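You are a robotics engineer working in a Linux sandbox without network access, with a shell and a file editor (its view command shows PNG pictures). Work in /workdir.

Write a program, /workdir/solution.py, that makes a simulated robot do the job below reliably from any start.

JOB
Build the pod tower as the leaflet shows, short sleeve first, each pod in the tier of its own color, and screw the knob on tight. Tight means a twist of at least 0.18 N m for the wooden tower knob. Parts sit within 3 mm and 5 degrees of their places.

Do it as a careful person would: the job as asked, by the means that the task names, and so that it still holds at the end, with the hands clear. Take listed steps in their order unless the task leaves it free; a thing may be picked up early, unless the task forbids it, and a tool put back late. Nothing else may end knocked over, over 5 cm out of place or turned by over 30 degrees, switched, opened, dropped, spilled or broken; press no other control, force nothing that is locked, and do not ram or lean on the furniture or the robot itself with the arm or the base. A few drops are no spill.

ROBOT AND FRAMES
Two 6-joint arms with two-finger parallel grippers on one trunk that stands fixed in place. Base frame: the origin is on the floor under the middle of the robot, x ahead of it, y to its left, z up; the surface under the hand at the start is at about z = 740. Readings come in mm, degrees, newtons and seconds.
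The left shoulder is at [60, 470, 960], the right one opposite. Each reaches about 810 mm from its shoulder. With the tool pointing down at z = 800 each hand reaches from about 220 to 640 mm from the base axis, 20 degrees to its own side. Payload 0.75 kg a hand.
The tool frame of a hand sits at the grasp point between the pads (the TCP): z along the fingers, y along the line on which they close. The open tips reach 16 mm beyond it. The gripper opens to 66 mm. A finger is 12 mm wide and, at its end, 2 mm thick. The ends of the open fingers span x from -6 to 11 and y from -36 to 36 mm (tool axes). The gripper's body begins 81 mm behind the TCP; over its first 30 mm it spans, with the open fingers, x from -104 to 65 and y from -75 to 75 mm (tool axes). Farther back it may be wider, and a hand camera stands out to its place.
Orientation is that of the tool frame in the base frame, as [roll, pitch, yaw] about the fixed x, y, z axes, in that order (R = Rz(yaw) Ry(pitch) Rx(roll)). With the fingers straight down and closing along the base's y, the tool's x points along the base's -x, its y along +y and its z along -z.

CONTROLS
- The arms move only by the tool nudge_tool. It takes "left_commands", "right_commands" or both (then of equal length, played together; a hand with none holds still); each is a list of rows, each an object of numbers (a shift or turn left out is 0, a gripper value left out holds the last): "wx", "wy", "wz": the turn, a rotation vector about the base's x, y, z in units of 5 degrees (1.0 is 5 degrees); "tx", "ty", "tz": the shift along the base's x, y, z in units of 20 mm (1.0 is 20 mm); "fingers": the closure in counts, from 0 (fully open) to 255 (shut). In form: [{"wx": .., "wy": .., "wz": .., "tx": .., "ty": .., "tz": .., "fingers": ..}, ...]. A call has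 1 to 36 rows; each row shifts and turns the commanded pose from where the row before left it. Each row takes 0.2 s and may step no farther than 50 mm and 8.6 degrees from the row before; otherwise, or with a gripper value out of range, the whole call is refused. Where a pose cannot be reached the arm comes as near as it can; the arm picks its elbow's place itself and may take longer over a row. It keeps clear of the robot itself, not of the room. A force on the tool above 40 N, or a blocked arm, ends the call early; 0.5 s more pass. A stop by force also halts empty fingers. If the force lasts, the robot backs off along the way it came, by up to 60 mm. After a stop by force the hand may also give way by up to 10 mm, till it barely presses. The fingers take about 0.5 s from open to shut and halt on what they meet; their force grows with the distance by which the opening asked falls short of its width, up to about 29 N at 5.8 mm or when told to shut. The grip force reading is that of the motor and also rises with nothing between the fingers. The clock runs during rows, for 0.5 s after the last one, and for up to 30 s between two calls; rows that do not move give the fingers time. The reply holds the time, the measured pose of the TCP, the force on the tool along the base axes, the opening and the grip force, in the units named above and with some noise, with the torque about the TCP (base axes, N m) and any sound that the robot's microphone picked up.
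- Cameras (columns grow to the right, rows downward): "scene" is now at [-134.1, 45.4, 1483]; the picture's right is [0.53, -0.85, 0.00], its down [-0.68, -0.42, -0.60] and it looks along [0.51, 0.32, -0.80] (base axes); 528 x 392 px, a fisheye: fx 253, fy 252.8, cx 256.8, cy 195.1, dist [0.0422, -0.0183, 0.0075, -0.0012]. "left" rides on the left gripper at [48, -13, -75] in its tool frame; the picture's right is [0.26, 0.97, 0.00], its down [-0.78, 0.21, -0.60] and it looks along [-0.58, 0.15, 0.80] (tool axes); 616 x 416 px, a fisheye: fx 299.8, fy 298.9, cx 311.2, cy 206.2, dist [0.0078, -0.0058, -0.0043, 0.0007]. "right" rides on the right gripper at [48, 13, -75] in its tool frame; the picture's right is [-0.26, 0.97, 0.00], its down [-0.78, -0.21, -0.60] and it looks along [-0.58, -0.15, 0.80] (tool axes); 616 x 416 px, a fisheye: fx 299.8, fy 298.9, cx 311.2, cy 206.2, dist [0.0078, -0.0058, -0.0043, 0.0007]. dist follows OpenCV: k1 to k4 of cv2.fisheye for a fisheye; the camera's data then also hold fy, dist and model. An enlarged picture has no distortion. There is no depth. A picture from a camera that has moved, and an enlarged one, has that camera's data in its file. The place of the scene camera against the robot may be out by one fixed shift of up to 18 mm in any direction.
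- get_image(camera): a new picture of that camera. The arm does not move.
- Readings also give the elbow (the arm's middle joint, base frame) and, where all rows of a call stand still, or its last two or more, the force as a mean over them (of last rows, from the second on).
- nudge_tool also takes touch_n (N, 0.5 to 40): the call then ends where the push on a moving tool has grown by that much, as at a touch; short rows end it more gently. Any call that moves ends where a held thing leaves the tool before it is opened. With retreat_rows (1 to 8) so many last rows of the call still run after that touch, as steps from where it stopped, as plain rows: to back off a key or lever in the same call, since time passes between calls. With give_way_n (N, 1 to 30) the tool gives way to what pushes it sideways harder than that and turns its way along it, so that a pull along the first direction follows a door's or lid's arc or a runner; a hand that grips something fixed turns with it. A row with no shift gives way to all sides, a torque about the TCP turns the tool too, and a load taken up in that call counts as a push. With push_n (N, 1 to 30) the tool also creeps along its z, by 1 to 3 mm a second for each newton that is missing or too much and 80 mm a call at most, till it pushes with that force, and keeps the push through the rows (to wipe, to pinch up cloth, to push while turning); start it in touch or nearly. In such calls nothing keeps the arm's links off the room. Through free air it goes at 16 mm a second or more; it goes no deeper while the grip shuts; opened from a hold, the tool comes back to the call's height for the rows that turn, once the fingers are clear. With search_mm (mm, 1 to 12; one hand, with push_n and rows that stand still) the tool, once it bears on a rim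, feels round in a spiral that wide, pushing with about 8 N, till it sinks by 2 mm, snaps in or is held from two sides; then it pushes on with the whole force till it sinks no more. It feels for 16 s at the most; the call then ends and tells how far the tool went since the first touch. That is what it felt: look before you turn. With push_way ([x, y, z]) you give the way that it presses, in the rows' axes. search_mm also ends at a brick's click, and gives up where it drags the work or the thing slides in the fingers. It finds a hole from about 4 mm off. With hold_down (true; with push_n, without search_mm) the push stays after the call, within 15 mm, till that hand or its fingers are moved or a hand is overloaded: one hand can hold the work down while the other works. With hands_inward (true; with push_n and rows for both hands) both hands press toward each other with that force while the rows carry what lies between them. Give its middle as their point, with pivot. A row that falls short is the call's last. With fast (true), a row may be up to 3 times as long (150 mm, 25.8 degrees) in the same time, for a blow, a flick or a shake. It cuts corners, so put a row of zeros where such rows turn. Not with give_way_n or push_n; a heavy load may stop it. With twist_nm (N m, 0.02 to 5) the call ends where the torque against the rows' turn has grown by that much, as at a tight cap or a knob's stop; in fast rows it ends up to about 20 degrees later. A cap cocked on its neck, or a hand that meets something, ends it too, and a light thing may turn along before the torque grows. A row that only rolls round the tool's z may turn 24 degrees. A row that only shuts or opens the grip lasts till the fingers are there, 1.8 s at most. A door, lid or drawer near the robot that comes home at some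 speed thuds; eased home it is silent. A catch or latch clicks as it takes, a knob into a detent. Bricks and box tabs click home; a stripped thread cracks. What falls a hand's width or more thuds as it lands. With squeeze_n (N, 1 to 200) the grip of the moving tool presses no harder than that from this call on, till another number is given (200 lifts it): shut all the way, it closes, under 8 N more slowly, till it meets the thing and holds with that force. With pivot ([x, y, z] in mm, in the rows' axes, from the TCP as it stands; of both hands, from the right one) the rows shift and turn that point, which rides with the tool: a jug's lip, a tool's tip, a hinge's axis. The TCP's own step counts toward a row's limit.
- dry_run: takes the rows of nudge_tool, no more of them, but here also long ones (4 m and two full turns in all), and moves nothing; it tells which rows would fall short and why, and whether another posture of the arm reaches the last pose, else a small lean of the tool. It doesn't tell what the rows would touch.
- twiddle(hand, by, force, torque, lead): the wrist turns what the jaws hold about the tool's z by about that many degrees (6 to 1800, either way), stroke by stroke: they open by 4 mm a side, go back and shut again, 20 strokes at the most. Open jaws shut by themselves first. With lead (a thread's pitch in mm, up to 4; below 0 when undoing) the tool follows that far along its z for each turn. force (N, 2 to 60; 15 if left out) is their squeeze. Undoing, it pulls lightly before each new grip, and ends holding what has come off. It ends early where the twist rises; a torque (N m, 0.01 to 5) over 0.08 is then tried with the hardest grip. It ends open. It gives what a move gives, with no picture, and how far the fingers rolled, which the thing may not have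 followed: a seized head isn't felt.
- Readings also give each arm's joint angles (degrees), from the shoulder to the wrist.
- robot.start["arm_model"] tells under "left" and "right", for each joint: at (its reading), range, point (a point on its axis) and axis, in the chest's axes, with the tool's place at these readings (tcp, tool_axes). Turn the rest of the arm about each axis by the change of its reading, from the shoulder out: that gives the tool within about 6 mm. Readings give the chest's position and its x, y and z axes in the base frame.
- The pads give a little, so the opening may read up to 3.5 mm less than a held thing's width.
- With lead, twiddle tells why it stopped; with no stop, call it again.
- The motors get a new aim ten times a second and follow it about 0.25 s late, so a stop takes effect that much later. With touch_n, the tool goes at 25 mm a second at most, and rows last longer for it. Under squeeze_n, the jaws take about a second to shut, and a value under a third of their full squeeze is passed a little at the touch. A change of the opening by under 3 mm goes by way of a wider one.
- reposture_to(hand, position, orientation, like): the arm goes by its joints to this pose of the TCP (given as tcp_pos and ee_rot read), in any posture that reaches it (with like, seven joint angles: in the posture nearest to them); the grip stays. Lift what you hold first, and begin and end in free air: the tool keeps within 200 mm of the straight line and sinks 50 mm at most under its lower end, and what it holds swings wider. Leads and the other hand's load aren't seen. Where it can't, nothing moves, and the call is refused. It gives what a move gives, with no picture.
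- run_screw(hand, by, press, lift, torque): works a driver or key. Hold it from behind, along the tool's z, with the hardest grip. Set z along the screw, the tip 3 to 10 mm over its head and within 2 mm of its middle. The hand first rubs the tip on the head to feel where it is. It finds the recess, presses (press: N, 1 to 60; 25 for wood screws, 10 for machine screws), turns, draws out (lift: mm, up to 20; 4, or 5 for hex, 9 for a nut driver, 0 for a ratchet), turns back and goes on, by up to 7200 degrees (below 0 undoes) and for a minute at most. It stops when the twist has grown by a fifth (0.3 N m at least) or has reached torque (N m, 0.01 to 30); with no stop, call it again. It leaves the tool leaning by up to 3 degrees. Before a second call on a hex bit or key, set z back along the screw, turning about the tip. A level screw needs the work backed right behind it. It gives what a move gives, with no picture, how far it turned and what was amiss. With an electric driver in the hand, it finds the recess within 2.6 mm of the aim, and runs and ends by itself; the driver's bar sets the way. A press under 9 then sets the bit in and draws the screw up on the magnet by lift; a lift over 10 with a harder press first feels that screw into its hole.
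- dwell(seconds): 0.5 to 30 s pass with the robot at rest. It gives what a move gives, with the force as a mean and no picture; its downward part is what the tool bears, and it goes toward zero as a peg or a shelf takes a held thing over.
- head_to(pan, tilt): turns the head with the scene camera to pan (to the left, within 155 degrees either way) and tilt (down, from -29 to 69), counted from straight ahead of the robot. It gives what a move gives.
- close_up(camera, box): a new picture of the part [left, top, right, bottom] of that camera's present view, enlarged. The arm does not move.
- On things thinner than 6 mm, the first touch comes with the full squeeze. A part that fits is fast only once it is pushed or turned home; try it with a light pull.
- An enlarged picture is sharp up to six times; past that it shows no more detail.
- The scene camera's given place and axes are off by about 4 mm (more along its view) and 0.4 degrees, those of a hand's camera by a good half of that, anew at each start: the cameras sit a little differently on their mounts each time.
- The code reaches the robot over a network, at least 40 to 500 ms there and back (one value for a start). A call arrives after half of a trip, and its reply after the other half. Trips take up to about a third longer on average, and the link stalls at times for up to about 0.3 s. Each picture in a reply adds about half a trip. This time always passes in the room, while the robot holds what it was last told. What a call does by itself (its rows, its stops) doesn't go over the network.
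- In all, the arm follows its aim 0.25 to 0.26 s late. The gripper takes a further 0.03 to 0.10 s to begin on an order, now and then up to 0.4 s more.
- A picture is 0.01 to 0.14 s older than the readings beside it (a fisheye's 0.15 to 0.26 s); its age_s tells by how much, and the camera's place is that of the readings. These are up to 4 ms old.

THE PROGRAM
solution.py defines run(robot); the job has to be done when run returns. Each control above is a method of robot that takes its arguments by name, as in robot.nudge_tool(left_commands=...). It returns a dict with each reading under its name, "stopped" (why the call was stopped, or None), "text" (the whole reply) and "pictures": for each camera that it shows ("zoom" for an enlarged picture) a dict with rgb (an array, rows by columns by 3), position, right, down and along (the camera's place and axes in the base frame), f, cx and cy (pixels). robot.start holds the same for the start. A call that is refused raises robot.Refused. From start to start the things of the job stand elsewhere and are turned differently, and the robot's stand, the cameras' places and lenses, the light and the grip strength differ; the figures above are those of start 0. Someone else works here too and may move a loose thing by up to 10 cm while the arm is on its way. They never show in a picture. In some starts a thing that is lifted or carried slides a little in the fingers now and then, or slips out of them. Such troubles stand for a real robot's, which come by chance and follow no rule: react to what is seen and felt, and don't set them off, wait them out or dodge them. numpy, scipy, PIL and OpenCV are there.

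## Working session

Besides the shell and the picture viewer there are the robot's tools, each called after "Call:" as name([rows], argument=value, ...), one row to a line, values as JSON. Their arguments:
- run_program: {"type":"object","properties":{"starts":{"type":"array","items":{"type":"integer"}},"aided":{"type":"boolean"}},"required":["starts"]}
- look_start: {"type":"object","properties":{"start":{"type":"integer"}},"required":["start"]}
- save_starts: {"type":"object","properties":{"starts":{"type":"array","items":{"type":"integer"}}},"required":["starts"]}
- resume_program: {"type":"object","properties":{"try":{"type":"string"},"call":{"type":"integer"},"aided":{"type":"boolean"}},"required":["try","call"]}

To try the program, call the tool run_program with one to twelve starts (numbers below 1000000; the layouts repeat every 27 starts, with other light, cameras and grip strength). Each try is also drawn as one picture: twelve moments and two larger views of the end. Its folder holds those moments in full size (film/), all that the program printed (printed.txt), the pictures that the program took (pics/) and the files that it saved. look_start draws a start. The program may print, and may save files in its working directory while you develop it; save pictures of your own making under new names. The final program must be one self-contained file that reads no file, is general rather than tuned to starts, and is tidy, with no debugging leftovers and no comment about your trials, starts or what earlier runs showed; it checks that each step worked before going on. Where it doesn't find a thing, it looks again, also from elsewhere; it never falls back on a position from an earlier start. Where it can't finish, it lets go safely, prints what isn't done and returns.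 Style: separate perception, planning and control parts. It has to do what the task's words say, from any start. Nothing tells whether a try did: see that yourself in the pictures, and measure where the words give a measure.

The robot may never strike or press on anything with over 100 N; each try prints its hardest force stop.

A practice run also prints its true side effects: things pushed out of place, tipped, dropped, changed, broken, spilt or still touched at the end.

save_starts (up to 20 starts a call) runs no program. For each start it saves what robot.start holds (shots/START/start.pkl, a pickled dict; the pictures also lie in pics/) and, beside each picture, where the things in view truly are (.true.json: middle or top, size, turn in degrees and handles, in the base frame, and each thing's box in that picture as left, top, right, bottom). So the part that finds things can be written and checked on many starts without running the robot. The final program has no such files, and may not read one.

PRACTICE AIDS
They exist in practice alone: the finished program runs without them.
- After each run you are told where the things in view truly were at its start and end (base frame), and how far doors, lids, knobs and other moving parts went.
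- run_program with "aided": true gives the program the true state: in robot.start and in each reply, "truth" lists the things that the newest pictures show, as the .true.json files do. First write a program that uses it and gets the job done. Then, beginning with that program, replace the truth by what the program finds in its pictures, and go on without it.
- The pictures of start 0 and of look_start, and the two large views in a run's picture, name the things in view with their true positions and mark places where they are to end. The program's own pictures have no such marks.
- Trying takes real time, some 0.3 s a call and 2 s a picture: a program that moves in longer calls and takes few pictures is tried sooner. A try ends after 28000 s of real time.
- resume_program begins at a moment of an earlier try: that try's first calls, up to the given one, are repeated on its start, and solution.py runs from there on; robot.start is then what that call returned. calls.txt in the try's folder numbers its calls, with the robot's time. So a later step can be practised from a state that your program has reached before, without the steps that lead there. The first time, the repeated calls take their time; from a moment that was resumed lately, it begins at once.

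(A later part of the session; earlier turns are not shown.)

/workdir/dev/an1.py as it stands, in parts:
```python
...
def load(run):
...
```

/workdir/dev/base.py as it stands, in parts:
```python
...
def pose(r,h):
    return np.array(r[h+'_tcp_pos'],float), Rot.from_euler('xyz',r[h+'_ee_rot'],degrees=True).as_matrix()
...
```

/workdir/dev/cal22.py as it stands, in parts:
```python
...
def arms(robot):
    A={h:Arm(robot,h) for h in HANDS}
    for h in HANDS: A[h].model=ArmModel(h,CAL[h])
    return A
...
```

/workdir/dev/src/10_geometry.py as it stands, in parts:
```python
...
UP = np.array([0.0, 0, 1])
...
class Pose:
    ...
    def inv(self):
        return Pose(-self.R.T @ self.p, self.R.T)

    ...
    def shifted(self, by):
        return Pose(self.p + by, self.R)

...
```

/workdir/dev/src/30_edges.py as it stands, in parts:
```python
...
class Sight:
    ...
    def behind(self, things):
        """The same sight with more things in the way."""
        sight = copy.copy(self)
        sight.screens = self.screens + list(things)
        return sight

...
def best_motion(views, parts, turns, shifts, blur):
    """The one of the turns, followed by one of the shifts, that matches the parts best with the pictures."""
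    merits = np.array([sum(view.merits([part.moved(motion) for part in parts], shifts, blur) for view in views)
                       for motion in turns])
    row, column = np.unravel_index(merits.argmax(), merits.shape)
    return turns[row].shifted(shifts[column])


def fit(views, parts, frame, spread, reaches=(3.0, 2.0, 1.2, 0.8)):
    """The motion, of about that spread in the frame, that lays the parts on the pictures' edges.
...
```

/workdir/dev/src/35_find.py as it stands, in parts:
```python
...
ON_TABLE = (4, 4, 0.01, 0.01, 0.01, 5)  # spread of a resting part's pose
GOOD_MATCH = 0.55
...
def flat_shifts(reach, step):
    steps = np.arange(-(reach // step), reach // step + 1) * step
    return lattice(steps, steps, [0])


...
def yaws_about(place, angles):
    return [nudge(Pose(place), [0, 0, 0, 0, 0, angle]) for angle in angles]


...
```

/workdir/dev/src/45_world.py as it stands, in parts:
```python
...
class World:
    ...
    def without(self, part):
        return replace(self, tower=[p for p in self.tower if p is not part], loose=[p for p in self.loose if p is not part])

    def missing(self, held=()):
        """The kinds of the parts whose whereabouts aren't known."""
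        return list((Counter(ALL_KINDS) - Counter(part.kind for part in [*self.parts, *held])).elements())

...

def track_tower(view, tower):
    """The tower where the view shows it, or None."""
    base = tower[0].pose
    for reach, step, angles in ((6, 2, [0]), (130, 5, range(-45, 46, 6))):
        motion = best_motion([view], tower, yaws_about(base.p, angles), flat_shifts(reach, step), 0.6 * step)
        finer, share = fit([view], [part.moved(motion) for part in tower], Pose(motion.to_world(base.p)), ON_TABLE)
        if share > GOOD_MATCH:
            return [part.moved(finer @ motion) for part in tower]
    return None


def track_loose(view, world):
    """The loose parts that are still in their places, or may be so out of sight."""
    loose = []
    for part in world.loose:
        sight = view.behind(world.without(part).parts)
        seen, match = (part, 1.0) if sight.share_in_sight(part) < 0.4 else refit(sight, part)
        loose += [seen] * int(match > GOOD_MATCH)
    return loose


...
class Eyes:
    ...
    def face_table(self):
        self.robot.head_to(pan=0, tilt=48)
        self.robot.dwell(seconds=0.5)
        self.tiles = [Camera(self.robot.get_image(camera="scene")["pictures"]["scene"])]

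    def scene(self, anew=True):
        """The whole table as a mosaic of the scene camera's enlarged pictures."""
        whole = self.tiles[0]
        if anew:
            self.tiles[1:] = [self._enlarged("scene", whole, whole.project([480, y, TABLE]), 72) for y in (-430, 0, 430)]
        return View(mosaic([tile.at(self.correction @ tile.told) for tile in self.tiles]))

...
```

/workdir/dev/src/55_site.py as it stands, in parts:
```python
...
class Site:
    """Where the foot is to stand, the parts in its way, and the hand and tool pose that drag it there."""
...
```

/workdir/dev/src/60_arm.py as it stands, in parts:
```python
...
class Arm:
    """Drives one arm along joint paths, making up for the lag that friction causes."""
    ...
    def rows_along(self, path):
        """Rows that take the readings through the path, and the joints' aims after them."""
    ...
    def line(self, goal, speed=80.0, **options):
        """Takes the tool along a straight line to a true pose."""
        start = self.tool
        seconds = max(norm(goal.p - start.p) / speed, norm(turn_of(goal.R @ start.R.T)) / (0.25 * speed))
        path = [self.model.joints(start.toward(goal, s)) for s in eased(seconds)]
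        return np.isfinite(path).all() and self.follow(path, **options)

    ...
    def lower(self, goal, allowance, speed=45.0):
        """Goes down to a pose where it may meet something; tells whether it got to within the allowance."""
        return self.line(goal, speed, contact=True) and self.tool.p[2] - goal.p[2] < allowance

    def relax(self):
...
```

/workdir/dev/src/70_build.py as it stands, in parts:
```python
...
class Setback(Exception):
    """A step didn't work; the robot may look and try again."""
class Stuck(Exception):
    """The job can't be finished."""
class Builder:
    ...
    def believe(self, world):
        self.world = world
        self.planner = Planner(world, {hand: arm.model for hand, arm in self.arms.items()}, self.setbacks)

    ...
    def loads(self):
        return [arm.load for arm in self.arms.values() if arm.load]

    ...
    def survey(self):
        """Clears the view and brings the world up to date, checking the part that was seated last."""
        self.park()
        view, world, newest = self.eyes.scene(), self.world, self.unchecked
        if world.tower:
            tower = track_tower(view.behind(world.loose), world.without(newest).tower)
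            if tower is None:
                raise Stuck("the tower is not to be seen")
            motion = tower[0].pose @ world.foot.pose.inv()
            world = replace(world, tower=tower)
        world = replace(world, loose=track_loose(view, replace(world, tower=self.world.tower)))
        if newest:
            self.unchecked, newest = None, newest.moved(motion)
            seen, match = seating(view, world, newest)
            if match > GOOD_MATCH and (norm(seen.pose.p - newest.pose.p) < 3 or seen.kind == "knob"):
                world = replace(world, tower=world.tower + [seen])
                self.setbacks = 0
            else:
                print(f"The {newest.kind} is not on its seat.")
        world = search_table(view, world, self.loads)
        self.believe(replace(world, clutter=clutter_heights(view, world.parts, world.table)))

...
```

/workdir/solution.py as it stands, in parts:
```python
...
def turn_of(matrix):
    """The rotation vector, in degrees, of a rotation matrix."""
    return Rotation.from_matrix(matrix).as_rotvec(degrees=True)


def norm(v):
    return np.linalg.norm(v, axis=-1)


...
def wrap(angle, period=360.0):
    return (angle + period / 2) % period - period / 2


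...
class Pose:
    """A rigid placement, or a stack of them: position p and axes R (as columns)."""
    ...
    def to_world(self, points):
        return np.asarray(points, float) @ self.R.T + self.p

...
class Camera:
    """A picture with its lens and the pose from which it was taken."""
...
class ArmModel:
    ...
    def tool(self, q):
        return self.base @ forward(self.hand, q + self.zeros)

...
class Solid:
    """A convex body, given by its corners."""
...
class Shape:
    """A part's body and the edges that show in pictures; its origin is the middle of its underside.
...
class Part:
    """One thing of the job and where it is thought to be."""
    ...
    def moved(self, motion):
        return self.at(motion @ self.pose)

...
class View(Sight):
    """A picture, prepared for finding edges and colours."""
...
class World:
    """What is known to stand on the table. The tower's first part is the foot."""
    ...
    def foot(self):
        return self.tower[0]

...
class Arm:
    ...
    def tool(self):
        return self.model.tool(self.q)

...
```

```bash
cd /workdir && cat > dev/dbg.py <<'EOF'


# ---------------- development wrapper ----------------
import pickle, time, traceback, os
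np.set_printoptions(precision=1, suppress=True, linewidth=220)
NM={'pod tower foot':'foot','short spacer sleeve':'short sleeve','long spacer sleeve':'long sleeve','red tower tier':'red tier','green tower tier':'green tier','dark roast pod':'red pod','decaf pod':'green pod','brass ferrule':'ferrule','wooden tower knob':'knob'}
class D: n=0; t=0; truth={}; f=None; depth=0; b=None; last=None; dumps=0; t0=time.time()
def log(*a):
    if D.f is None: D.f=open('log.txt','w')
    print('%4d %5.0f '%(D.n,D.t)+'  '*D.depth+' '.join(str(x) for x in a),file=D.f,flush=True)
class Proxy:
    def __init__(s,r): s.r=r; s.start=r.start; s.Refused=r.Refused; D.last=r.start
    def __getattr__(s,name):
        f=getattr(s.r,name)
        def g(**kw):
            try: r=f(**kw)
            except s.r.Refused as e:
                log('REFUSED',name,e); raise
            D.n+=1; D.t=r.get('t',D.t); D.last=r
            if 'truth' in r and r.get('pictures'): D.truth=r['truth']
            if r.get('stopped'): log('STOP',r['stopped'])
            for k in r:
                if 'reach' in k or 'sound' in k or 'heard' in k: log('NOTE',k,r[k])
            return r
        return g
def tr(kind,near):
    c=[t for t in (D.truth or []) if NM.get(t['name'])==kind]
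    if not c: return None
    return min(c,key=lambda t:norm(np.array(t['centre'])-near))
def cmp(part):
    t=tr(part.kind,part.middle)
    if t is None: return ''
    d=part.middle-np.array(t['centre'])
    if part.kind=='foot': d[2]=0
    return 'err %s'%d+(' yaw %.1f'%wrap(part.pose.yaw-t['yaw'],90) if part.shape.square else '')+' lean %.1f/%.1f'%(part.pose.lean,t.get('tilt',0))
def show(x):
    if isinstance(x,Arm): return x.hand
    if isinstance(x,Part): return '%s@%s'%(x.kind,x.pose.p)
    if isinstance(x,Pose): return 'P%s t%.0f'%(x.p,180-x.lean)
    if isinstance(x,Transfer): return 'T(%s tilt%.0f cost%.1f %s)'%(show(x.part),180-(x.part.pose@x.grip).lean,x.cost,show(x.placing))
    if isinstance(x,Placing): return 'Pl(%s %s %s rel%d)'%(x.hand,x.seat.on,x.goal.p,x.release)
    if isinstance(x,Site): return 'Site(%s %s %s)'%(x.pose.p,x.hand,[p.kind for p in x.blockers])
    if isinstance(x,(list,tuple)): return '['+' '.join(show(y) for y in x[:4])+']'
    if isinstance(x,(float,np.floating)): return '%.2f'%x
    if isinstance(x,np.ndarray) and x.size<9: return str(x)
    if isinstance(x,(str,int,bool,np.bool_,type(None))): return str(x)
    return type(x).__name__
def trace(owner,name,after=None,enter=True):
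    f=getattr(owner,name) if owner else globals()[name]
    def g(*a,**k):
        args=a[1:] if owner and owner is not Arm else a
        head=name+' '+' '.join(show(x) for x in args)
        if enter: log(head)
        D.depth+=1; c=time.process_time()
        try: r=f(*a,**k)
        finally: D.depth-=1
        if after: log('=>' if enter else head+' =>',after(a,r),'(%.1fs)'%(time.process_time()-c))
        return r
    if owner: setattr(owner,name,g)
    else: globals()[name]=g
def dump(name,obj):
    pickle.dump(obj,open('%s_%04d.pkl'%(name,D.n),'wb'))
def lite(v): return (v.camera,[(p.kind,p.pose,None if p.kind!='fingers' else p.shape) for p in v.screens])
def flat(parts): return [(p.kind,p.pose) for p in parts]
def after_survey(a,r):
    b=a[0]; w=b.world
    s='tower %d loose %d missing %s'%(len(w.tower),len(w.loose),w.missing(b.loads))
    if D.truth and w.tower:
        s+=' | foot '+cmp(w.foot)+' | %s '%w.tower[-1].kind+cmp(w.tower[-1])
        bad=[(p.kind,cmp(p)) for p in w.loose if tr(p.kind,p.middle) and norm(p.middle-tr(p.kind,p.middle)['centre'])>3]
        if bad: s+=' | BAD %s'%bad
    save_state(b)
    return s
def save_state(b):
    w=b.world
    st=dict(n=D.n,models={h:a.model.__dict__ for h,a in b.arms.items()},corr=b.eyes.correction,tower=flat(w.tower),loose=flat(w.loose),table=np.packbits(w.table),shape=w.table.shape,
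        clutter=(w.clutter/20).astype(np.uint8),loads={h:(a.load and (a.load.kind,a.load.pose)) for h,a in b.arms.items()},
        misc={k:v for k,v in b.__dict__.items() if isinstance(v,(int,float,bool,np.bool_))})
    import gzip; gzip.open('state_%04d.pkl.gz'%D.n,'wb',compresslevel=1).write(pickle.dumps(plain(st)))
def plain(x):
    if isinstance(x,Pose): return ('POSE',x.p,x.R)
    if isinstance(x,Part): return ('PART',x.kind,plain(x.pose),[s.corners for s in x.shape.solids] if x.kind=='fingers' else None)
    if isinstance(x,Camera): return ('CAM',plain(x.__dict__))
    if isinstance(x,Sight): return ('VIEW',plain(x.camera),plain(x.screens))
    if isinstance(x,World): return ('WORLD',x.table,(x.clutter/20).astype(np.uint8),plain(x.tower),plain(x.loose))
    if isinstance(x,dict): return {k:plain(v) for k,v in x.items()}
    if isinstance(x,list): return [plain(v) for v in x]
    if isinstance(x,tuple): return tuple(plain(v) for v in x)
    return x
def unplain(x):
    if isinstance(x,tuple) and x and isinstance(x[0],str):
        if x[0]=='POSE': return Pose(x[1],x[2])
        if x[0]=='PART':
            if x[3] is None: return Part(x[1],unplain(x[2]))
            s=Shape('dark',0,110); s.solids=[Solid(c) for c in x[3]]; return Part(x[1],unplain(x[2]),s)
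        if x[0]=='CAM':
            c=Camera.__new__(Camera); c.__dict__.update(unplain(x[1])); return c
        if x[0]=='VIEW': return View(unplain(x[1]),unplain(x[2]))
        if x[0]=='WORLD': return World(x[1],x[2].astype(np.float32)*20,unplain(x[3]),unplain(x[4]))
    if isinstance(x,dict): return {k:unplain(v) for k,v in x.items()}
    if isinstance(x,list): return [unplain(v) for v in x]
    if isinstance(x,tuple): return tuple(unplain(v) for v in x)
    return x
def keep(name,a,r):
    if KEEP: pickle.dump(plain((a,r,D.truth)),open('%s_%04d.pkl'%(name,D.n),'wb'))
    return ''
KEEP=True
def install():
    for n in ('pick','place','drag','thread','turn_knob','seek','close_on','let_go','calibrate'):
        if hasattr(Builder,n): trace(Builder,n)
    trace(Builder,'survey',after_survey,False); trace(Builder,'set_up',after_survey,False)
    for n in ('stroke','tighten'): trace(Builder,n,lambda a,r:'%s twist %.2f q5 %.0f z %.1f'%(r,a[1].twist,a[1].q[5],a[1].tool.p[2]),False)
    trace(Arm,'settle',lambda a,r:'%s miss %s'%(r,a[0].tool.p-a[1].p),False)
    trace(Arm,'lower',lambda a,r:'%s miss %s F %s'%(r,a[0].tool.p-a[1].p,a[0].reply[a[0].hand+'_ft_force']),False)
    trace(Arm,'fingers',lambda a,r:a[0].opening,False)
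    trace(None,'choose_site',lambda a,r:show(r),False)
    trace(None,'sight_part',lambda a,r:'%.2f moved %s %s'%(r[1],r[0].pose.p-a[1].pose.p,cmp(r[0]))+keep('part',a,r),False)
    trace(None,'sight_load',lambda a,r:'%.2f moved %s turned %s %s'%(r[1],r[0].middle-a[2].middle,turn_of(r[0].pose.R@a[2].pose.R.T),cmp(r[0].moved(a[1])))+keep('load',a,r),False)
    trace(None,'sight_tower',lambda a,r:'%.2f tip moved %s yaw %.1f %s'%(r[1],r[0].to_world(a[1].tip)-a[1].tip,r[0].yaw,cmp(a[1].foot.moved(r[0])))+keep('tower',a,r),False)
    trace(None,'seating',lambda a,r:'%.2f moved %s yaw %.1f %s'%(r[1],r[0].pose.p-a[2].pose.p,wrap(r[0].pose.yaw-a[2].pose.yaw,90),cmp(r[0])),False)
    init=Builder.__init__
    def new(s,*a): init(s,*a); D.b=s
    Builder.__init__=new
    si=Setback.__init__
    def sinit(s,*a): si(s,*a); log('SETBACK',*a)
    Setback.__init__=sinit
def load_state(b,path):
    import gzip; st=unplain(pickle.loads(gzip.open(path).read())); D.n=st['n']
    for h,a in b.arms.items():
        a.model.__dict__.update(st['models'][h]); a.load=st['loads'][h] and Part(*st['loads'][h])
    b.eyes.correction=st['corr']; b.__dict__.update(st['misc'])
    b.believe(World(np.unpackbits(st['table'])[:np.prod(st['shape'])].reshape(st['shape'])>0,st['clutter'].astype(np.float32)*20,[Part(*p) for p in st['tower']],[Part(*p) for p in st['loose']]))
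    return st
RESUME=None
_run=run
def run(robot):
    install()
    if RESUME:
        def set_up(b): b.eyes.face_table(); load_state(b,RESUME); b.eyes.scene()
        Builder.set_up=set_up
    try: _run(Proxy(robot))
    except Exception:
        log(traceback.format_exc()); print(traceback.format_exc()[-700:])
    log('END real %.0f cpu %.0f'%(time.time()-D.t0,time.process_time()))
EOF
cat > mk.sh <<'EOF'
#!/bin/bash
# mk.sh [extra python line]  -> development solution ; mk.sh final -> plain
cd /workdir
if [ "$1" = final ]; then cat dev/src/*.py > solution.py; else cat dev/src/*.py dev/dbg.py > solution.py; echo "$1" >> solution.py; fi
python -c "import ast;ast.parse(open('solution.py').read())" && wc -l solution.py
EOF
chmod +x mk.sh; ./mk.sh; df -h /workdir | tail -1
```

```text
2111 solution.py
/dev/vda        252G  2.2G   79G   3% /
```

Call:
run_program(starts=[1], aided=true)

```text
start 1: the program ran to its end; ended at 429 s after 218 calls; force stops 0; side effects: none; picture: runs/022_start1/film.png
truly, at the start (base frame, mm): pod tower foot middle [494.0, -200.0, 824.0], turned 83.0 degrees; short spacer sleeve middle [442.0, -30.0, 754.0], turned -104.0 degrees; red tower tier middle [581.0, -30.0, 752.0], turned 108.0 degrees; dark roast pod middle [492.0, 215.0, 762.0], turned -119.0 degrees; dark roast pod middle [379.0, -487.0, 762.0], turned -125.0 degrees; dark roast pod middle [493.0, -553.0, 762.0], turned -13.0 degrees; dark roast pod middle [392.0, 187.0, 762.0], turned -59.0 degrees; long spacer sleeve middle [351.0, -258.0, 767.0], turned -143.0 degrees; green tower tier middle [577.0, -414.0, 752.0], turned 4.0 degrees; decaf pod middle [665.0, -290.0, 762.0], turned 142.0 degrees; decaf pod middle [352.0, -4.0, 762.0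], turned -35.0 degrees; decaf pod middle [553.0, 106.0, 762.0], turned -103.0 degrees; decaf pod middle [376.0, -369.0, 762.0], turned -98.0 degrees; brass ferrule middle [600.0, -170.0, 746.0], turned 127.0 degrees; wooden tower knob middle [303.0, -147.0, 757.0], turned 117.0 degrees; whole shallot middle [372.0, -651.0, 755.0], turned -20.0 degrees
truly, at the end (base frame, mm): pod tower foot middle [366.0, -131.0, 824.0], turned 80.0 degrees; short spacer sleeve middle [366.0, -131.0, 768.0], turned 89.0 degrees; red tower tier middle [365.0, -132.0, 794.0], turned 170.0 degrees; dark roast pod middle [492.0, 215.0, 762.0], turned -119.0 degrees; dark roast pod middle [379.0, -487.0, 762.0], turned -125.0 degrees; dark roast pod middle [493.0, -553.0, 762.0], turned -13.0 degrees; dark roast pod middle [392.0, 187.0, 762.0], turned -59.0 degrees; long spacer sleeve middle [351.0, -258.0, 767.0], turned -143.0 degrees; green tower tier middle [577.0, -414.0, 752.0], turned 4.0 degrees; decaf pod middle [665.0, -290.0, 762.0], turned 142.0 degrees; decaf pod middle [352.0, -4.0, 762.0], turned -35.0 degrees; decaf pod middle [553.0, 106.0, 762.0], turned -103.0 degrees; decaf pod middle [376.0, -369.0, 762.0], turned -98.0 degrees; brass ferrule middle [600.0, -170.0, 746.0], turned 127.0 degrees; wooden tower knob middle [461.0, -341.0, 757.0], turned 42.0 degrees; whole shallot middle [372.0, -651.0, 755.0], turned -20.0 degrees
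Setback: the short sleeve did not go over the stud.
Setback: could not lower the short sleeve onto its seat.
Setback: the short sleeve did not go over the stud.
Not done: the tower is not to be seen.
```

```bash
cd /workdir && cat runs/022_start1/log.txt
```

```text
  10    12   calibrate left Calibration [red pod@[ 383.3 -497.6  740. ] red pod@[389.6 175.9 740. ] red pod@[488.7 204.4 740. ] red pod@[ 498.3 -563.9  740. ]]
  27    77   calibrate right Calibration [red pod@[ 383.3 -497.6  740. ] red pod@[389.6 175.9 740. ] red pod@[488.7 204.4 740. ] red pod@[ 498.3 -563.9  740. ]]
  53   146 set_up  => tower 1 loose 14 missing [] | foot err [-1.6  0.8  0. ] yaw 0.9 lean 0.0/0.0 | foot err [-1.6  0.8  0. ] yaw 0.9 lean 0.0/0.0 | BAD [('red pod', 'err [-2.9  1.6 -0. ] lean 0.0/0.0')] (17.9s)
  53   146 choose_site Planner => Site([ 355. -120.  740.] right ['knob']) (0.1s)
  53   146 pick T(knob@[ 301.  -147.6  740. ] tilt0 cost0.0 Pl(right table [ 460. -340.  740.] rel0))
  53   146   close_on right knob@[ 301.  -147.6  740. ] P[ 1.4  1.4 31.5] t0
  54   153     fingers right 52 => 52.0 (0.0s)
  56   157     sight_part View knob@[ 301.  -147.6  740. ] => 0.87 moved [ 0.1  0.  -0.6] err [-1.9 -0.6 -0.6] lean 0.0/0.0 (0.1s)
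  58   161     settle right P[ 302.5 -146.1  770.9] t0 1.20 [2. 0. 8.] => True miss [-0.2  0.6 -0. ] (0.0s)
  59   162     fingers right 0 => 32.3 (0.0s)
  60   164 place Pl(right table [ 460. -340.  740.] rel0)
  62   169   sight_load View P[ 460.4 -340.   820.1] t1 knob@[ 2.3 -0.  31.3] => 0.90 moved [-1.   0.2 -1.1] turned [-0.  -0.1 -0. ] err [-0.4  0.8  0.9] lean 0.5/0.0 (0.1s)
  64   172   settle right P[ 461.  -340.9  803.2] t0 1.50 [ 1.3  0.2 13.2] => True miss [-1.1 -0.4 -0.5] (0.0s)
  65   174   lower right P[ 461.  -340.9  769.2] t0 5 => True miss [0.8 0.  1.7] F [-1.0, 0.4, 4.8] (0.0s)
  65   174   let_go right Shape P[ 461.8 -340.8  815.8] t0
  67   177     fingers right 44 => 44.3 (0.0s)
  72   182 survey  => tower 1 loose 14 missing [] | foot err [-1.6  0.8  0. ] yaw 0.9 lean 0.0/0.0 | foot err [-1.6  0.8  0. ] yaw 0.9 lean 0.0/0.0 | BAD [('red pod', 'err [-2.9  1.6 -0. ] lean 0.0/0.0')] (1.2s)
  72   182 choose_site Planner => Site([ 355. -120.  740.] right []) (0.1s)
  72   182 drag Site([ 355. -120.  740.] right [])
  72   182   close_on right foot@[ 492.4 -199.2  740. ] P[-0.   3.9 82.3] t42
  73   185     fingers right 27 => 27.4 (0.0s)
  75   191     sight_part View foot@[ 492.4 -199.2  740. ] => 0.90 moved [ 0.8 -0.4 -1.2] err [-0.7  0.3  0. ] yaw 0.8 lean 0.1/0.0 (0.1s)
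  77   194     settle right P[ 489.4 -199.3  821.1] t42 1.20 [2. 0. 8.] => True miss [-0.2 -0.3  0.1] (0.0s)
  78   195     fingers right 0 => 8.8 (0.0s)
  81   203   fingers right 27 => 26.9 (0.0s)
  86   211 survey  => tower 1 loose 14 missing [] | foot err [-1.7 -0.2  0. ] yaw 0.6 lean 0.0/0.0 | foot err [-1.7 -0.2  0. ] yaw 0.6 lean 0.0/0.0 | BAD [('red pod', 'err [-2.9  1.6  0. ] lean 0.0/0.0')] (1.3s)
  86   211 choose_site Planner => Site([ 364.3 -132.2  740. ] None []) (0.0s)
  86   211 pick T(short sleeve@[439.1 -29.8 740. ] tilt40 cost1.9 Pl(left post [ 364.3 -132.2  754. ] rel40))
  86   211   close_on left short sleeve@[439.1 -29.8 740. ] P[-0.   3.6 22.4] t40
  87   216     fingers left 39 => 39.0 (0.0s)
  89   223     sight_part View short sleeve@[439.1 -29.8 740. ] => 0.89 moved [-0.4  1.  -1.4] err [-3.2  1.1 -1.4] lean 0.0/0.0 (0.1s)
  92   227     settle left P[438.8 -25.3 761.1] t40 1.20 [2. 0. 8.] => True miss [-0.3  0.6  0.1] (0.0s)
  93   228     fingers left 0 => 19.0 (0.0s)
  94   230 place Pl(left post [ 364.3 -132.2  754. ] rel40)
 100   236   sight_load View P[ 365.3 -128.1  957.8] t41 short sleeve@[12.4  0.1 19.7] => 0.91 moved [-0.8 -0.4  0.3] turned [ 0.1  2.2 -0. ] err [-1.7  0.9 -1.9] lean 1.4/1.0 (0.1s)
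 100   236   sight_tower [View View] World => 0.82 tip moved [-0.4  2.4 -1.7] yaw -0.2 err [-2.5  3.   0. ] yaw 0.4 lean 0.6/0.0 (0.2s)
 100   236   thread left function Seat
 104   241     settle left P[ 363.3 -124.3  933.5] t42 0.60 [12.  -0.3 19.6] => True miss [ 0.4  0.2 -0.8] (0.0s)
 105   243     lower left P[ 363.3 -124.3  921. ] t42 5 25 => False miss [ 0.1 -0.7  5.3] F [1.1, -0.7, 0.4] (0.0s)
 106   245     SETBACK the short sleeve did not go over the stud
 110   251 survey  => tower 1 loose 13 missing [] | foot err [-1.7 -0.2  0. ] yaw 0.6 lean 0.0/0.0 | foot err [-1.7 -0.2  0. ] yaw 0.6 lean 0.0/0.0 | BAD [('red pod', 'err [-2.9  1.6  0. ] lean 0.0/0.0')] (1.2s)
 110   251 place Pl(left post [ 364.3 -132.1  754. ] rel40)
 116   262   sight_load View P[ 364.9 -126.9  957.4] t43 short sleeve@[12.  -0.3 19.6] => 0.91 moved [ 0.1 -0.1 -0.3] turned [ 0.  -0.1 -0. ] err [-2.1  1.  -2. ] lean 1.2/4.0 (0.1s)
 116   262   sight_tower [View View] World => 0.80 tip moved [-0.4  2.3 -1.7] yaw -0.2 err [-2.5  3.   0. ] yaw 0.5 lean 0.6/0.0 (0.2s)
 116   262   thread left function Seat
 125   271     settle left P[ 363.3 -124.6  933.4] t41 0.60 [12.2 -0.5 19.3] => True miss [ 0.5 -0.1 -0.1] (0.0s)
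 126   273     lower left P[ 363.3 -124.6  920.9] t41 5 25 => True miss [-1.8 -1.1  5. ] F [0.4, -0.4, 1.3] (0.0s)
 127   273     sight_load View P[ 361.5 -125.7  925.9] t42 short sleeve@[12.2 -0.5 19.3] => 0.90 moved [ 0.1 -0.  -0.1] turned [-0.  0.  0.] err [-1.7  0.6 -1.6] lean 0.5/2.0 (0.1s)
 128   277   lower left P[ 363.4 -124.7  814.8] t41 9 => False miss [ 0.1 -1.2  9.1] F [0.0, -2.4, 3.2] (0.0s)
 129   280   SETBACK could not lower the short sleeve onto its seat
 133   286 survey  => tower 1 loose 13 missing [] | foot err [-2.  -0.6  0. ] yaw 0.7 lean 0.0/0.0 | foot err [-2.  -0.6  0. ] yaw 0.7 lean 0.0/0.0 | BAD [('red pod', 'err [-3.   1.6  0. ] lean 0.0/0.0')] (1.2s)
 133   286 place Pl(left post [ 364.  -131.6  754. ] rel40)
 139   297   sight_load View P[ 366.1 -124.6  954.7] t43 short sleeve@[12.2 -0.5 19.2] => 0.83 moved [-0.3 -0.1  0.4] turned [-0.1  2.   0.1] err [-2.   1.  -1.8] lean 1.2/2.0 (0.1s)
 139   297   sight_tower [View View] World => 0.81 tip moved [-0.5  1.7 -1.9] yaw -0.2 err [-2.9  2.   0. ] yaw 0.4 lean 0.6/0.0 (0.1s)
 139   297   thread left function Seat
 149   306     settle left P[ 363.1 -123.9  933. ] t43 0.60 [12.3 -0.6 19.3] => True miss [-0.   0.1 -0.6] (0.0s)
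 150   308     lower left P[ 363.1 -123.9  920.5] t43 5 25 => False miss [-1.3 -1.1  6.8] F [0.5, -0.1, 1.6] (0.0s)
 151   310     SETBACK the short sleeve did not go over the stud
 155   316 survey  => tower 1 loose 13 missing [] | foot err [-2.  -0.6  0. ] yaw 0.6 lean 0.0/0.0 | foot err [-2.  -0.6  0. ] yaw 0.6 lean 0.0/0.0 | BAD [('red pod', 'err [-2.9  1.6  0. ] lean 0.0/0.0')] (1.2s)
 155   316 place Pl(left table [320.  80. 740.] rel0)
 157   325   sight_load View P[315.1  74.9 808.2] t43 short sleeve@[12.3 -0.6 19.3] => 0.87 moved [-0.2  1.  -0.4] turned [-0.2 -0.1  0.2] err [-3.   0.1  0.2] lean 0.8/1.0 (0.1s)
 158   327   settle left P[317.1  76.7 795. ] t44 1.50 [2.4 0.3 8.8] => True miss [0.6 0.1 0.9] (0.0s)
 159   329   lower left P[317.1  76.7 761. ] t44 5 => True miss [ 0.8 -0.3  1.1] F [-1.1, 3.1, 2.9] (0.0s)
 159   329   let_go left Shape P[317.9  76.5 807.1] t44
 161   331     fingers left 31 => 30.6 (0.0s)
 166   340 survey  => tower 1 loose 14 missing [] | foot err [-2.  -0.5  0. ] yaw 0.6 lean 0.0/0.0 | foot err [-2.  -0.5  0. ] yaw 0.6 lean 0.0/0.0 | BAD [('red pod', 'err [-2.9  1.6  0. ] lean 0.0/0.0'), ('short sleeve', 'err [-3.6  0.3  0. ] lean 0.0/0.0')] (1.3s)
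 166   340 pick T(short sleeve@[320.4  79.3 740. ] tilt40 cost2.1 Pl(right post [ 364.  -131.5  754. ] rel40))
 166   340   close_on right short sleeve@[320.4  79.3 740. ] P[-3.1  1.8 22.4] t40
 167   343     fingers right 39 => 38.7 (0.0s)
 169   350     sight_part View short sleeve@[320.4  79.3 740. ] => 0.76 moved [ 0.8  0.2 -1.2] err [-2.8  0.4 -1.2] lean 0.0/0.0 (0.1s)
 172   354     settle right P[318.1  77.6 761.2] t40 1.20 [2. 0. 8.] => True miss [0.2 0.3 0.5] (0.0s)
 173   355     fingers right 0 => 19.8 (0.0s)
 174   357 place Pl(right post [ 364.  -131.5  754. ] rel40)
 180   368   sight_load View P[ 363.3 -134.5  943.5] t40 short sleeve@[12.1 -0.  19.2] => 0.91 moved [-1.  -0.2 -1. ] turned [-0.   1.8  0. ] err [-1.8  0.6  0.4] lean 2.3/1.0 (0.1s)
 180   368   sight_tower [View View] World => 0.84 tip moved [-0.2 -0.6 -0.3] yaw -0.1 err [-2. -1.  0.] yaw 0.4 lean 0.2/0.0 (0.2s)
 180   368   thread right function Seat
 182   370     settle right P[ 364.2 -135.3  933.2] t42 0.60 [11.5 -0.2 17.9] => True miss [-0.7  0.   0.7] (0.0s)
 183   372     lower right P[ 364.2 -135.3  920.7] t42 5 25 => True miss [ 0.3  0.8 -0.5] F [0.2, 0.4, 1.4] (0.0s)
 184   372     sight_load View P[ 364.5 -134.5  920.2] t42 short sleeve@[11.5 -0.2 17.9] => 0.90 moved [0.1 0.1 0.1] turned [-0.1  0.   0.1] err [-1.7  0.9  0.1] lean 0.1/2.0 (0.1s)
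 185   376   lower right P[ 364.3 -135.3  814.8] t42 9 => True miss [ 0.7  1.1 -1. ] F [-0.2, -0.4, 1.3] (0.0s)
 185   376   let_go right Shape P[ 365.1 -134.2  942.7] t42
 187   378     fingers right 31 => 30.7 (0.0s)
 192   386   seating View World short sleeve@[ 364.  -131.5  754. ] => 0.81 moved [-0.   0.2  0.5] yaw 0.0 err [-2.1 -0.2  0.5] lean 0.3/0.0 (0.0s)
 192   386 survey  => tower 2 loose 13 missing [] | foot err [-2.  -0.5  0. ] yaw 0.6 lean 0.0/0.0 | short sleeve err [-2.1 -0.2  0.5] lean 0.3/0.0 | BAD [('red pod', 'err [-3.   1.6  0. ] lean 0.0/0.0')] (1.2s)
 192   386 pick T(red tier@[580.2 -28.1 740. ] tilt40 cost1.8 Pl(right post [ 364.  -131.5  782. ] rel10))
 192   386   close_on right red tier@[580.2 -28.1 740. ] P[-3.6  0.  26.4] t40
 193   389     fingers right 37 => 36.8 (0.0s)
 195   394     sight_part View red tier@[580.2 -28.1 740. ] => 0.83 moved [-1.1 -0.2  1.1] err [-1.9  1.7  1.1] yaw 0.7 lean 0.1/0.0 (0.1s)
 197   398     settle right P[575.6 -29.4 767.5] t40 1.20 [2. 0. 8.] => True miss [-1.1 -0.  -0. ] (0.0s)
 198   398     fingers right 0 => 17.9 (0.0s)
 199   400 place Pl(right post [ 364.  -131.5  782. ] rel10)
 203   409   sight_load View P[ 362.7 -136.8  949.6] t40 red tier@[13.6 -0.  23. ] => 0.83 moved [ 0.2 -0.1 -0.9] turned [-0.   0.1 -0.1] err [-2.5 -0.2  0.8] yaw 0.5 lean 0.5/0.0 (0.0s)
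 203   409   sight_tower [View] World => 0.76 tip moved [ 1.5  0.4 -1.6] yaw -0.3 err [-0.6 -0.4  0. ] yaw 0.3 lean 0.2/0.0 (0.1s)
 203   409   thread right function Seat
 208   413     settle right P[ 364.6 -135.2  936.7] t40 0.60 [13.8 -0.1 22.1] => True miss [-0.1  0.4 -1.1] (0.0s)
 209   415     lower right P[ 364.6 -135.2  924.2] t40 5 25 => True miss [-1.1 -1.4  2.8] F [0.7, -0.3, -0.4] (0.0s)
 210   415     sight_load View P[ 363.6 -136.6  927. ] t40 red tier@[13.8 -0.1 22.1] => 0.79 moved [-0.1 -0.1  0.3] turned [-0.  -0.1 -0. ] err [-1.6 -0.7  1.1] yaw 0.1 lean 0.0/0.0 (0.1s)
 211   419   lower right P[ 364.5 -135.4  816.3] t40 9 => True miss [-0.6 -0.1  2.4] F [0.2, 0.3, 0.4] (0.0s)
 211   419   let_go right Shape P[ 363.9 -135.5  949.7] t40
 213   421     fingers right 29 => 29.0 (0.0s)
 218   429 END real 498 cpu 37
```

View /workdir/runs/022_start1/film.png

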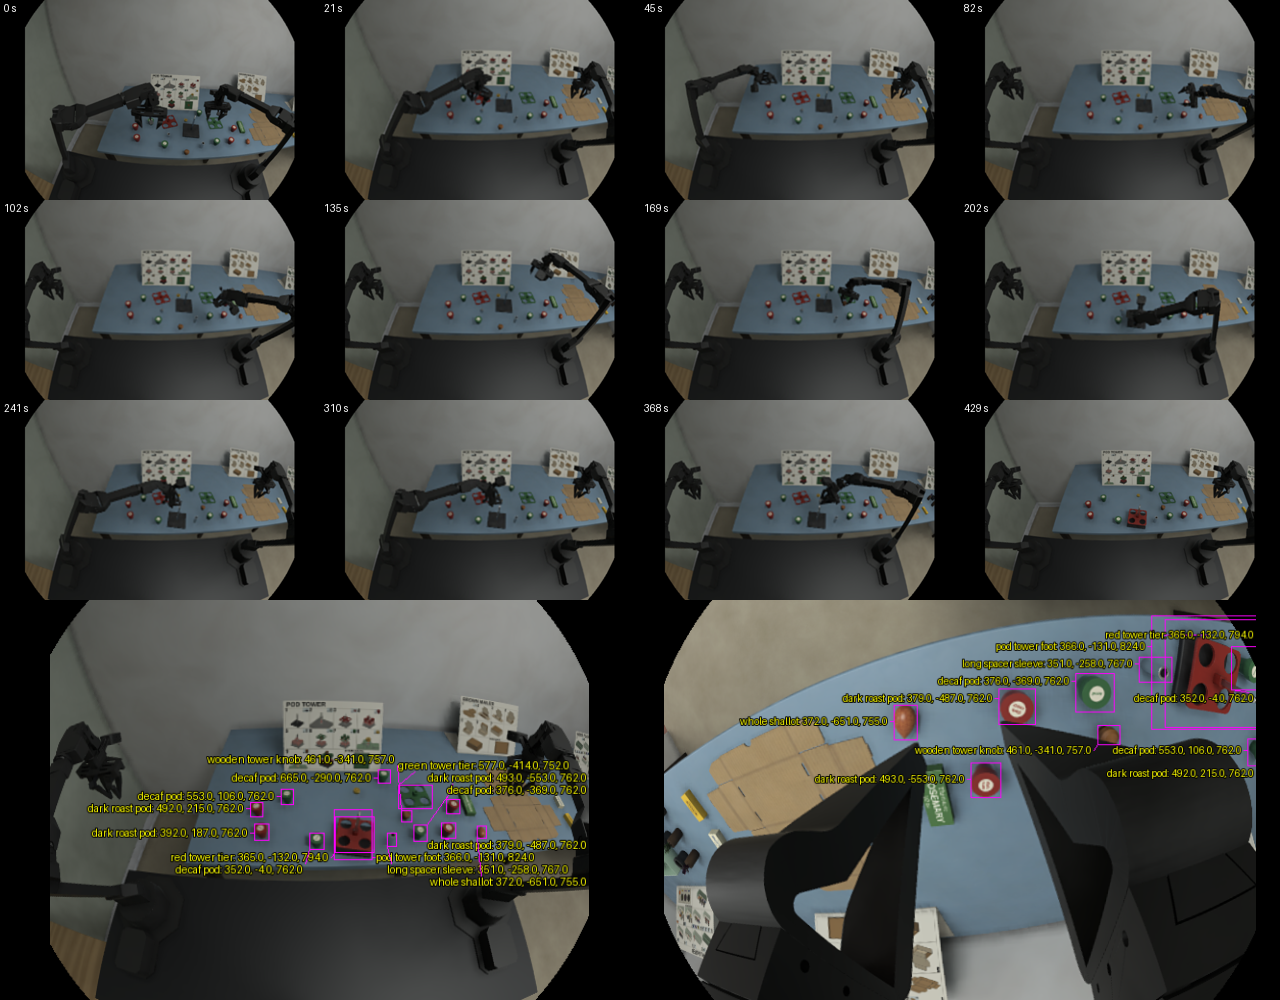

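```bash
cd /workdir && ls runs/022_start1/pics | grep -c png; ls runs/022_start1/pics | grep png | tr '\n' ' '; sed -n 100,112p runs/022_start1/calls.txt | cut -c1-250; python - <<'EOF'
import pickle
a,r,t=pickle.load(open('/workdir/runs/022_start1/tower_0203.pkl','rb'))
print(t[0]); print(t[2])
EOF
```

```text
77
000_left.png 000_right.png 000_scene.png 001_left.png 002_right.png 008_scene.png 009_zoom.png 010_zoom.png 011_zoom.png 014_left.png 017_left.png 021_left.png 024_left.png 027_left.png 030_left.png 032_left.png 038_right.png 041_right.png 045_right.png 048_right.png 050_right.png 054_right.png 057_right.png 059_right.png 062_right.png 064_right.png 067_zoom.png 068_zoom.png 069_zoom.png 073_right.png 080_zoom.png 089_zoom.png 090_zoom.png 091_zoom.png 095_right.png 105_zoom.png 106_zoom.png 107_zoom.png 111_left.png 119_zoom.png 121_zoom.png 123_zoom.png 132_zoom.png 133_zoom.png 134_zoom.png 137_zoom.png 139_zoom.png 141_zoom.png 153_zoom.png 157_zoom.png 158_zoom.png 159_zoom.png 162_zoom.png 164_zoom.png 166_zoom.png 181_zoom.png 182_zoom.png 183_zoom.png 185_zoom.png 193_zoom.png 194_zoom.png 195_zoom.png 199_right.png 206_zoom.png 208_zoom.png 211_zoom.png 215_zoom.png 221_zoom.png 222_zoom.png 223_zoom.png 227_right.png 233_zoom.png 235_right.png 243_right.png 249_zoom.png 250_zoom.png 251_zoom.png 100 236.5 s close_up
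101 239.0 s nudge_tool
102 239.7 s nudge_tool
103 240.6 s nudge_tool
104 241.3 s nudge_tool
105 243.3 s nudge_tool
106 245.3 s nudge_tool
107 250.8 s nudge_tool
108 250.9 s close_up
109 251.0 s close_up
110 251.1 s close_up
111 258.2 s nudge_tool
112 258.2 s close_up
{'name': 'pod tower foot', 'centre': [366.0, -131.0, 824.0], 'size': [125.0, 125.0, 169.0], 'yaw': 80.0, 'tilt': 0, 'foot_top_z': [740.0, 909.0]}
{'name': 'red tower tier', 'centre': [366.0, -133.0, 935.0], 'size': [122.0, 122.0, 24.0], 'yaw': 170.0, 'tilt': 0, 'foot_top_z': [923.0, 947.0]}
```

```bash
cd /workdir && python - <<'EOF'
import re
p='dev/src/45_world.py'; s=open(p).read()
a=s.index('def track_tower'); b=s.index('def track_loose')
s=s[:a]+'''def track_tower(view, tower, unsure=None):
    """The motion that takes the tower to where the view shows it, with or without a part of it; else None."""
    base = tower[0].pose
    variants = [tower] + [[part for part in tower if part is not unsure]] * (unsure in tower)
    for (reach, step, angles), parts in itertools.product(((6, 2, [0]), (130, 5, range(-45, 46, 6))), variants):
        motion = best_motion([view], parts, yaws_about(base.p, angles), flat_shifts(reach, step), 0.6 * step)
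        finer, share = fit([view], [part.moved(motion) for part in parts], Pose(motion.to_world(base.p)), ON_TABLE)
        if share > GOOD_MATCH:
            return finer @ motion
    return None


'''+s[b:]
open(p,'w').write(s)
p='dev/src/70_build.py'; s=open(p).read()
s=s.replace('''            tower = track_tower(view.behind(world.loose), world.without(newest).tower)
            if tower is None:
                raise Stuck("the tower is not to be seen")
            motion = tower[0].pose @ world.foot.pose.inv()
            world = replace(world, tower=tower)
''','''            motion = track_tower(view.behind(world.loose), world.tower, newest)
            if motion is None:
                raise Stuck("the tower is not to be seen")
            world = replace(world, tower=[part.moved(motion) for part in world.without(newest).tower])
''')
open(p,'w').write(s)
p='dev/src/60_arm.py'; s=open(p).read()
s=s.replace('''        return self.line(goal, speed, contact=True) and self.tool.p[2] - goal.p[2] < allowance
''','''        for beyond in (0, 4, 7):
            if not self.line(goal.shifted(-beyond * UP), speed, contact=True):
                break
            if self.tool.p[2] - goal.p[2] < allowance:
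                return True
        return False
''')
open(p,'w').write(s)
p='dev/dbg.py'; s=open(p).read()
s=s.replace('''    init=Builder.__init__
''','''    fo=Arm.follow
    def follow(s,path,rest=0,contact=False,**o):
        q0=s.q; _,aim,slack=s.rows_along(path); r=fo(s,path,rest,contact,**o)
        MOVES.append((D.n,s.hand,q0,np.array(path),aim,slack,s.q,contact,s.load and s.load.kind,rest,r,s.reply[s.hand+'_ft_force'],s.reply[s.hand+'_ft_torque'])); return r
    Arm.follow=follow
    init=Builder.__init__
''').replace("KEEP=True\n","KEEP=True; MOVES=[]\n").replace("    log('END real","    pickle.dump(MOVES,open('moves.pkl','wb'))\n    log('END real")
s=s.replace("    init=Builder.__init__\n","    trace(None,'track_tower',lambda a,r:r and '%s %.1f'%(r.to_world(a[1][0].pose.p)-a[1][0].pose.p,r.yaw),False)\n    init=Builder.__init__\n")
open(p,'w').write(s)
EOF
./mk.sh
```

```text
2123 solution.py
```

Call:
run_program(starts=[1,2,3], aided=true)

```text
start 1: the program ran to its end; ended at 650 s after 316 calls; force stops 0; side effects: none; picture: runs/023_start1/film.png
truly, at the start (base frame, mm): pod tower foot middle [494.0, -200.0, 824.0], turned 83.0 degrees; short spacer sleeve middle [442.0, -30.0, 754.0], turned -104.0 degrees; red tower tier middle [581.0, -30.0, 752.0], turned 108.0 degrees; dark roast pod middle [492.0, 215.0, 762.0], turned -119.0 degrees; dark roast pod middle [379.0, -487.0, 762.0], turned -125.0 degrees; dark roast pod middle [493.0, -553.0, 762.0], turned -13.0 degrees; dark roast pod middle [392.0, 187.0, 762.0], turned -59.0 degrees; long spacer sleeve middle [351.0, -258.0, 767.0], turned -143.0 degrees; green tower tier middle [577.0, -414.0, 752.0], turned 4.0 degrees; decaf pod middle [665.0, -290.0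, 762.0], turned 142.0 degrees; decaf pod middle [352.0, -4.0, 762.0], turned -35.0 degrees; decaf pod middle [553.0, 106.0, 762.0], turned -103.0 degrees; decaf pod middle [376.0, -369.0, 762.0], turned -98.0 degrees; brass ferrule middle [600.0, -170.0, 746.0], turned 127.0 degrees; wooden tower knob middle [303.0, -147.0, 757.0], turned 117.0 degrees; whole shallot middle [372.0, -651.0, 755.0], turned -20.0 degrees
truly, at the end (base frame, mm): pod tower foot middle [366.0, -133.0, 824.0], turned 80.0 degrees; red tower tier middle [366.0, -134.0, 794.0], turned 81.0 degrees; dark roast pod middle [327.0, -161.0, 782.0], turned -42.0 degrees; dark roast pod middle [405.0, -106.0, 782.0], turned -57.0 degrees; dark roast pod middle [395.0, -173.0, 782.0], turned -99.0 degrees; dark roast pod middle [337.0, -95.0, 782.0], turned 142.0 degrees; long spacer sleeve middle [384.0, -122.0, 813.0], turned 60.0 degrees; green tower tier middle [577.0, -414.0, 752.0], turned 4.0 degrees; decaf pod middle [665.0, -290.0, 762.0], turned 142.0 degrees; decaf pod middle [352.0, -4.0, 762.0], turned -35.0 degrees; decaf pod middle [553.0, 106.0, 762.0], turned -103.0 degrees; decaf pod middle [376.0, -369.0, 762.0], turned -98.0 degrees; brass ferrule middle [600.0, -170.0, 746.0], turned 127.0 degrees; wooden tower knob middle [459.0, -342.0, 757.0], turned 41.0 degrees; whole shallot middle [372.0, -651.0, 755.0], turned -20.0 degrees; rosemary carton middle [520.0, -645.0, 751.0], turned -5.0 degrees
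Setback: the short sleeve is no longer where it was.
Setback: the short sleeve did not go over the stud.
Setback: the red pod is no longer where it was.
The long sleeve is not on its seat.
Setback: found no way to move the long sleeve.
Setback: found no way to move the long sleeve.
Setback: found no way to move the long sleeve.
Setback: found no way to move the long sleeve.
Setback: found no way to move the long sleeve.
Setback: found no way to move the long sleeve.
Setback: found no way to move the long sleeve.
Setback: found no way to move the long sleeve.
Not done: found no way to move the long sleeve.

start 2: the program ran to its end; ended at 1916 s after 608 calls; force stops 0; side effects: none; picture: runs/023_start2/film.png
truly, at the start (base frame, mm): pod tower foot middle [458.0, 22.0, 824.0], turned -146.0 degrees; short spacer sleeve middle [496.0, -113.0, 754.0], turned -164.0 degrees; red tower tier middle [584.0, 225.0, 752.0], turned 5.0 degrees; dark roast pod middle [367.0, 366.0, 762.0], turned -7.0 degrees; dark roast pod middle [316.0, -254.0, 762.0], turned 172.0 degrees; dark roast pod middle [514.0, -409.0, 762.0], turned -95.0 degrees; dark roast pod middle [467.0, 274.0, 762.0], turned -34.0 degrees; long spacer sleeve middle [406.0, 218.0, 767.0], turned -104.0 degrees; green tower tier middle [667.0, -253.0, 752.0], turned 0.0 degrees; decaf pod middle [427.0, -373.0, 762.0], turned -152.0 degrees; decaf pod middle [625.0, 18.0, 762.0], turned -45.0 degrees; decaf pod middle [310.0, 53.0, 762.0], turned 155.0 degrees; decaf pod middle [550.0, -275.0, 762.0], turned 170.0 degrees; brass ferrule middle [393.0, -111.0, 746.0], turned 57.0 degrees; wooden tower knob middle [596.0, -92.0, 757.0], turned -157.0 degrees; whole shallot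 middle [372.0, -501.0, 755.0], turned -20.0 degrees
truly, at the end (base frame, mm): pod tower foot middle [390.0, -84.0, 824.0], turned -149.0 degrees; red tower tier middle [391.0, -84.0, 794.0], turned 31.0 degrees; dark roast pod middle [344.0, -72.0, 782.0], turned 108.0 degrees; dark roast pod middle [437.0, -95.0, 782.0], turned 37.0 degrees; dark roast pod middle [379.0, -131.0, 782.0], turned 146.0 degrees; dark roast pod middle [401.0, -37.0, 782.0], turned 43.0 degrees; long spacer sleeve middle [391.0, -85.0, 833.0], turned -8.0 degrees; green tower tier middle [667.0, -253.0, 752.0], turned 0.0 degrees; decaf pod middle [427.0, -373.0, 762.0], turned -152.0 degrees; decaf pod middle [625.0, 18.0, 762.0], turned -45.0 degrees; decaf pod middle [310.0, 53.0, 762.0], turned 155.0 degrees; decaf pod middle [550.0, -275.0, 762.0], turned 170.0 degrees; brass ferrule middle [439.0, -218.0, 746.0], turned 58.0 degrees; wooden tower knob middle [379.0, -298.0, 757.0], turned 67.0 degrees; whole shallot middle [372.0, -501.0, 755.0], turned -20.0 degrees; brown mailer left front ear middle [343.0, -684.0, 741.0], turned to -0.0 degrees (shut 90.0, open 0.0)
truly, parts that move: brown mailer left front ear turns from 90 (shut) to 0 (open) degrees: -0 at the start, -0 to -0 on the way, -0 at the end
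Setback: could not line up the long sleeve.
The long sleeve is not on its seat.
Not done: too many steps were needed.

start 3: the program ran to its end; ended at 586 s after 246 calls; force stops 0; side effects: none; picture: runs/023_start3/film.png
truly, at the start (base frame, mm): pod tower foot middle [412.0, 56.0, 824.0], turned -83.0 degrees; short spacer sleeve middle [270.0, 112.0, 754.0], turned 174.0 degrees; red tower tier middle [524.0, 223.0, 752.0], turned -82.0 degrees; dark roast pod middle [313.0, 238.0, 762.0], turned -137.0 degrees; dark roast pod middle [355.0, -335.0, 762.0], turned -74.0 degrees; dark roast pod middle [345.0, -259.0, 762.0], turned -45.0 degrees; dark roast pod middle [555.0, 340.0, 762.0], turned 59.0 degrees; long spacer sleeve middle [358.0, -102.0, 767.0], turned -43.0 degrees; green tower tier middle [500.0, -116.0, 752.0], turned -88.0 degrees; decaf pod middle [278.0, -158.0, 762.0], turned -78.0 degrees; decaf pod middle [404.0, 288.0, 762.0], turned -156.0 degrees; decaf pod middle [405.0, 210.0, 762.0], turned -31.0 degrees; decaf pod middle [444.0, -276.0, 762.0], turned 174.0 degrees; brass ferrule middle [280.0, -32.0, 746.0], turned -26.0 degrees; wooden tower knob middle [531.0, -278.0, 757.0], turned 176.0 degrees; leaflet middle [745.0, 43.0, 873.0], turned -81.0 degrees
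truly, at the end (base frame, mm): pod tower foot middle [412.0, 56.0, 824.0], turned -83.0 degrees; red tower tier middle [412.0, 55.0, 794.0], turned -178.0 degrees; dark roast pod middle [445.0, 91.0, 782.0], turned -108.0 degrees; dark roast pod middle [448.0, 22.0, 782.0], turned 106.0 degrees; dark roast pod middle [379.0, 21.0, 782.0], turned 127.0 degrees; dark roast pod middle [377.0, 89.0, 782.0], turned 168.0 degrees; long spacer sleeve middle [412.0, 56.0, 833.0], turned -53.0 degrees; green tower tier middle [500.0, -116.0, 752.0], turned -88.0 degrees; decaf pod middle [278.0, -158.0, 762.0], turned -78.0 degrees; decaf pod middle [404.0, 288.0, 762.0], turned -156.0 degrees; decaf pod middle [405.0, 210.0, 762.0], turned -31.0 degrees; decaf pod middle [444.0, -276.0, 762.0], turned 174.0 degrees; brass ferrule middle [280.0, -32.0, 746.0], turned -26.0 degrees; wooden tower knob middle [531.0, -278.0, 757.0], turned 176.0 degrees; whole shallot middle [322.0, -451.0, 755.0], turned -20.0 degrees; brown mailer left front ear middle [293.0, -634.0, 741.0], turned to -0.0 degrees (shut 90.0, open 0.0)
truly, parts that move: brown mailer left front ear turns from 90 (shut) to 0 (open) degrees: -0 at the start, -0 to -0 on the way, -0 at the end
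The long sleeve is not on its seat.
Setback: found no way to move the long sleeve.
Setback: found no way to move the long sleeve.
Setback: found no way to move the long sleeve.
Setback: found no way to move the long sleeve.
Setback: found no way to move the long sleeve.
Setback: found no way to move the long sleeve.
Setback: found no way to move the long sleeve.
Setback: found no way to move the long sleeve.
Not done: found no way to move the long sleeve.
```

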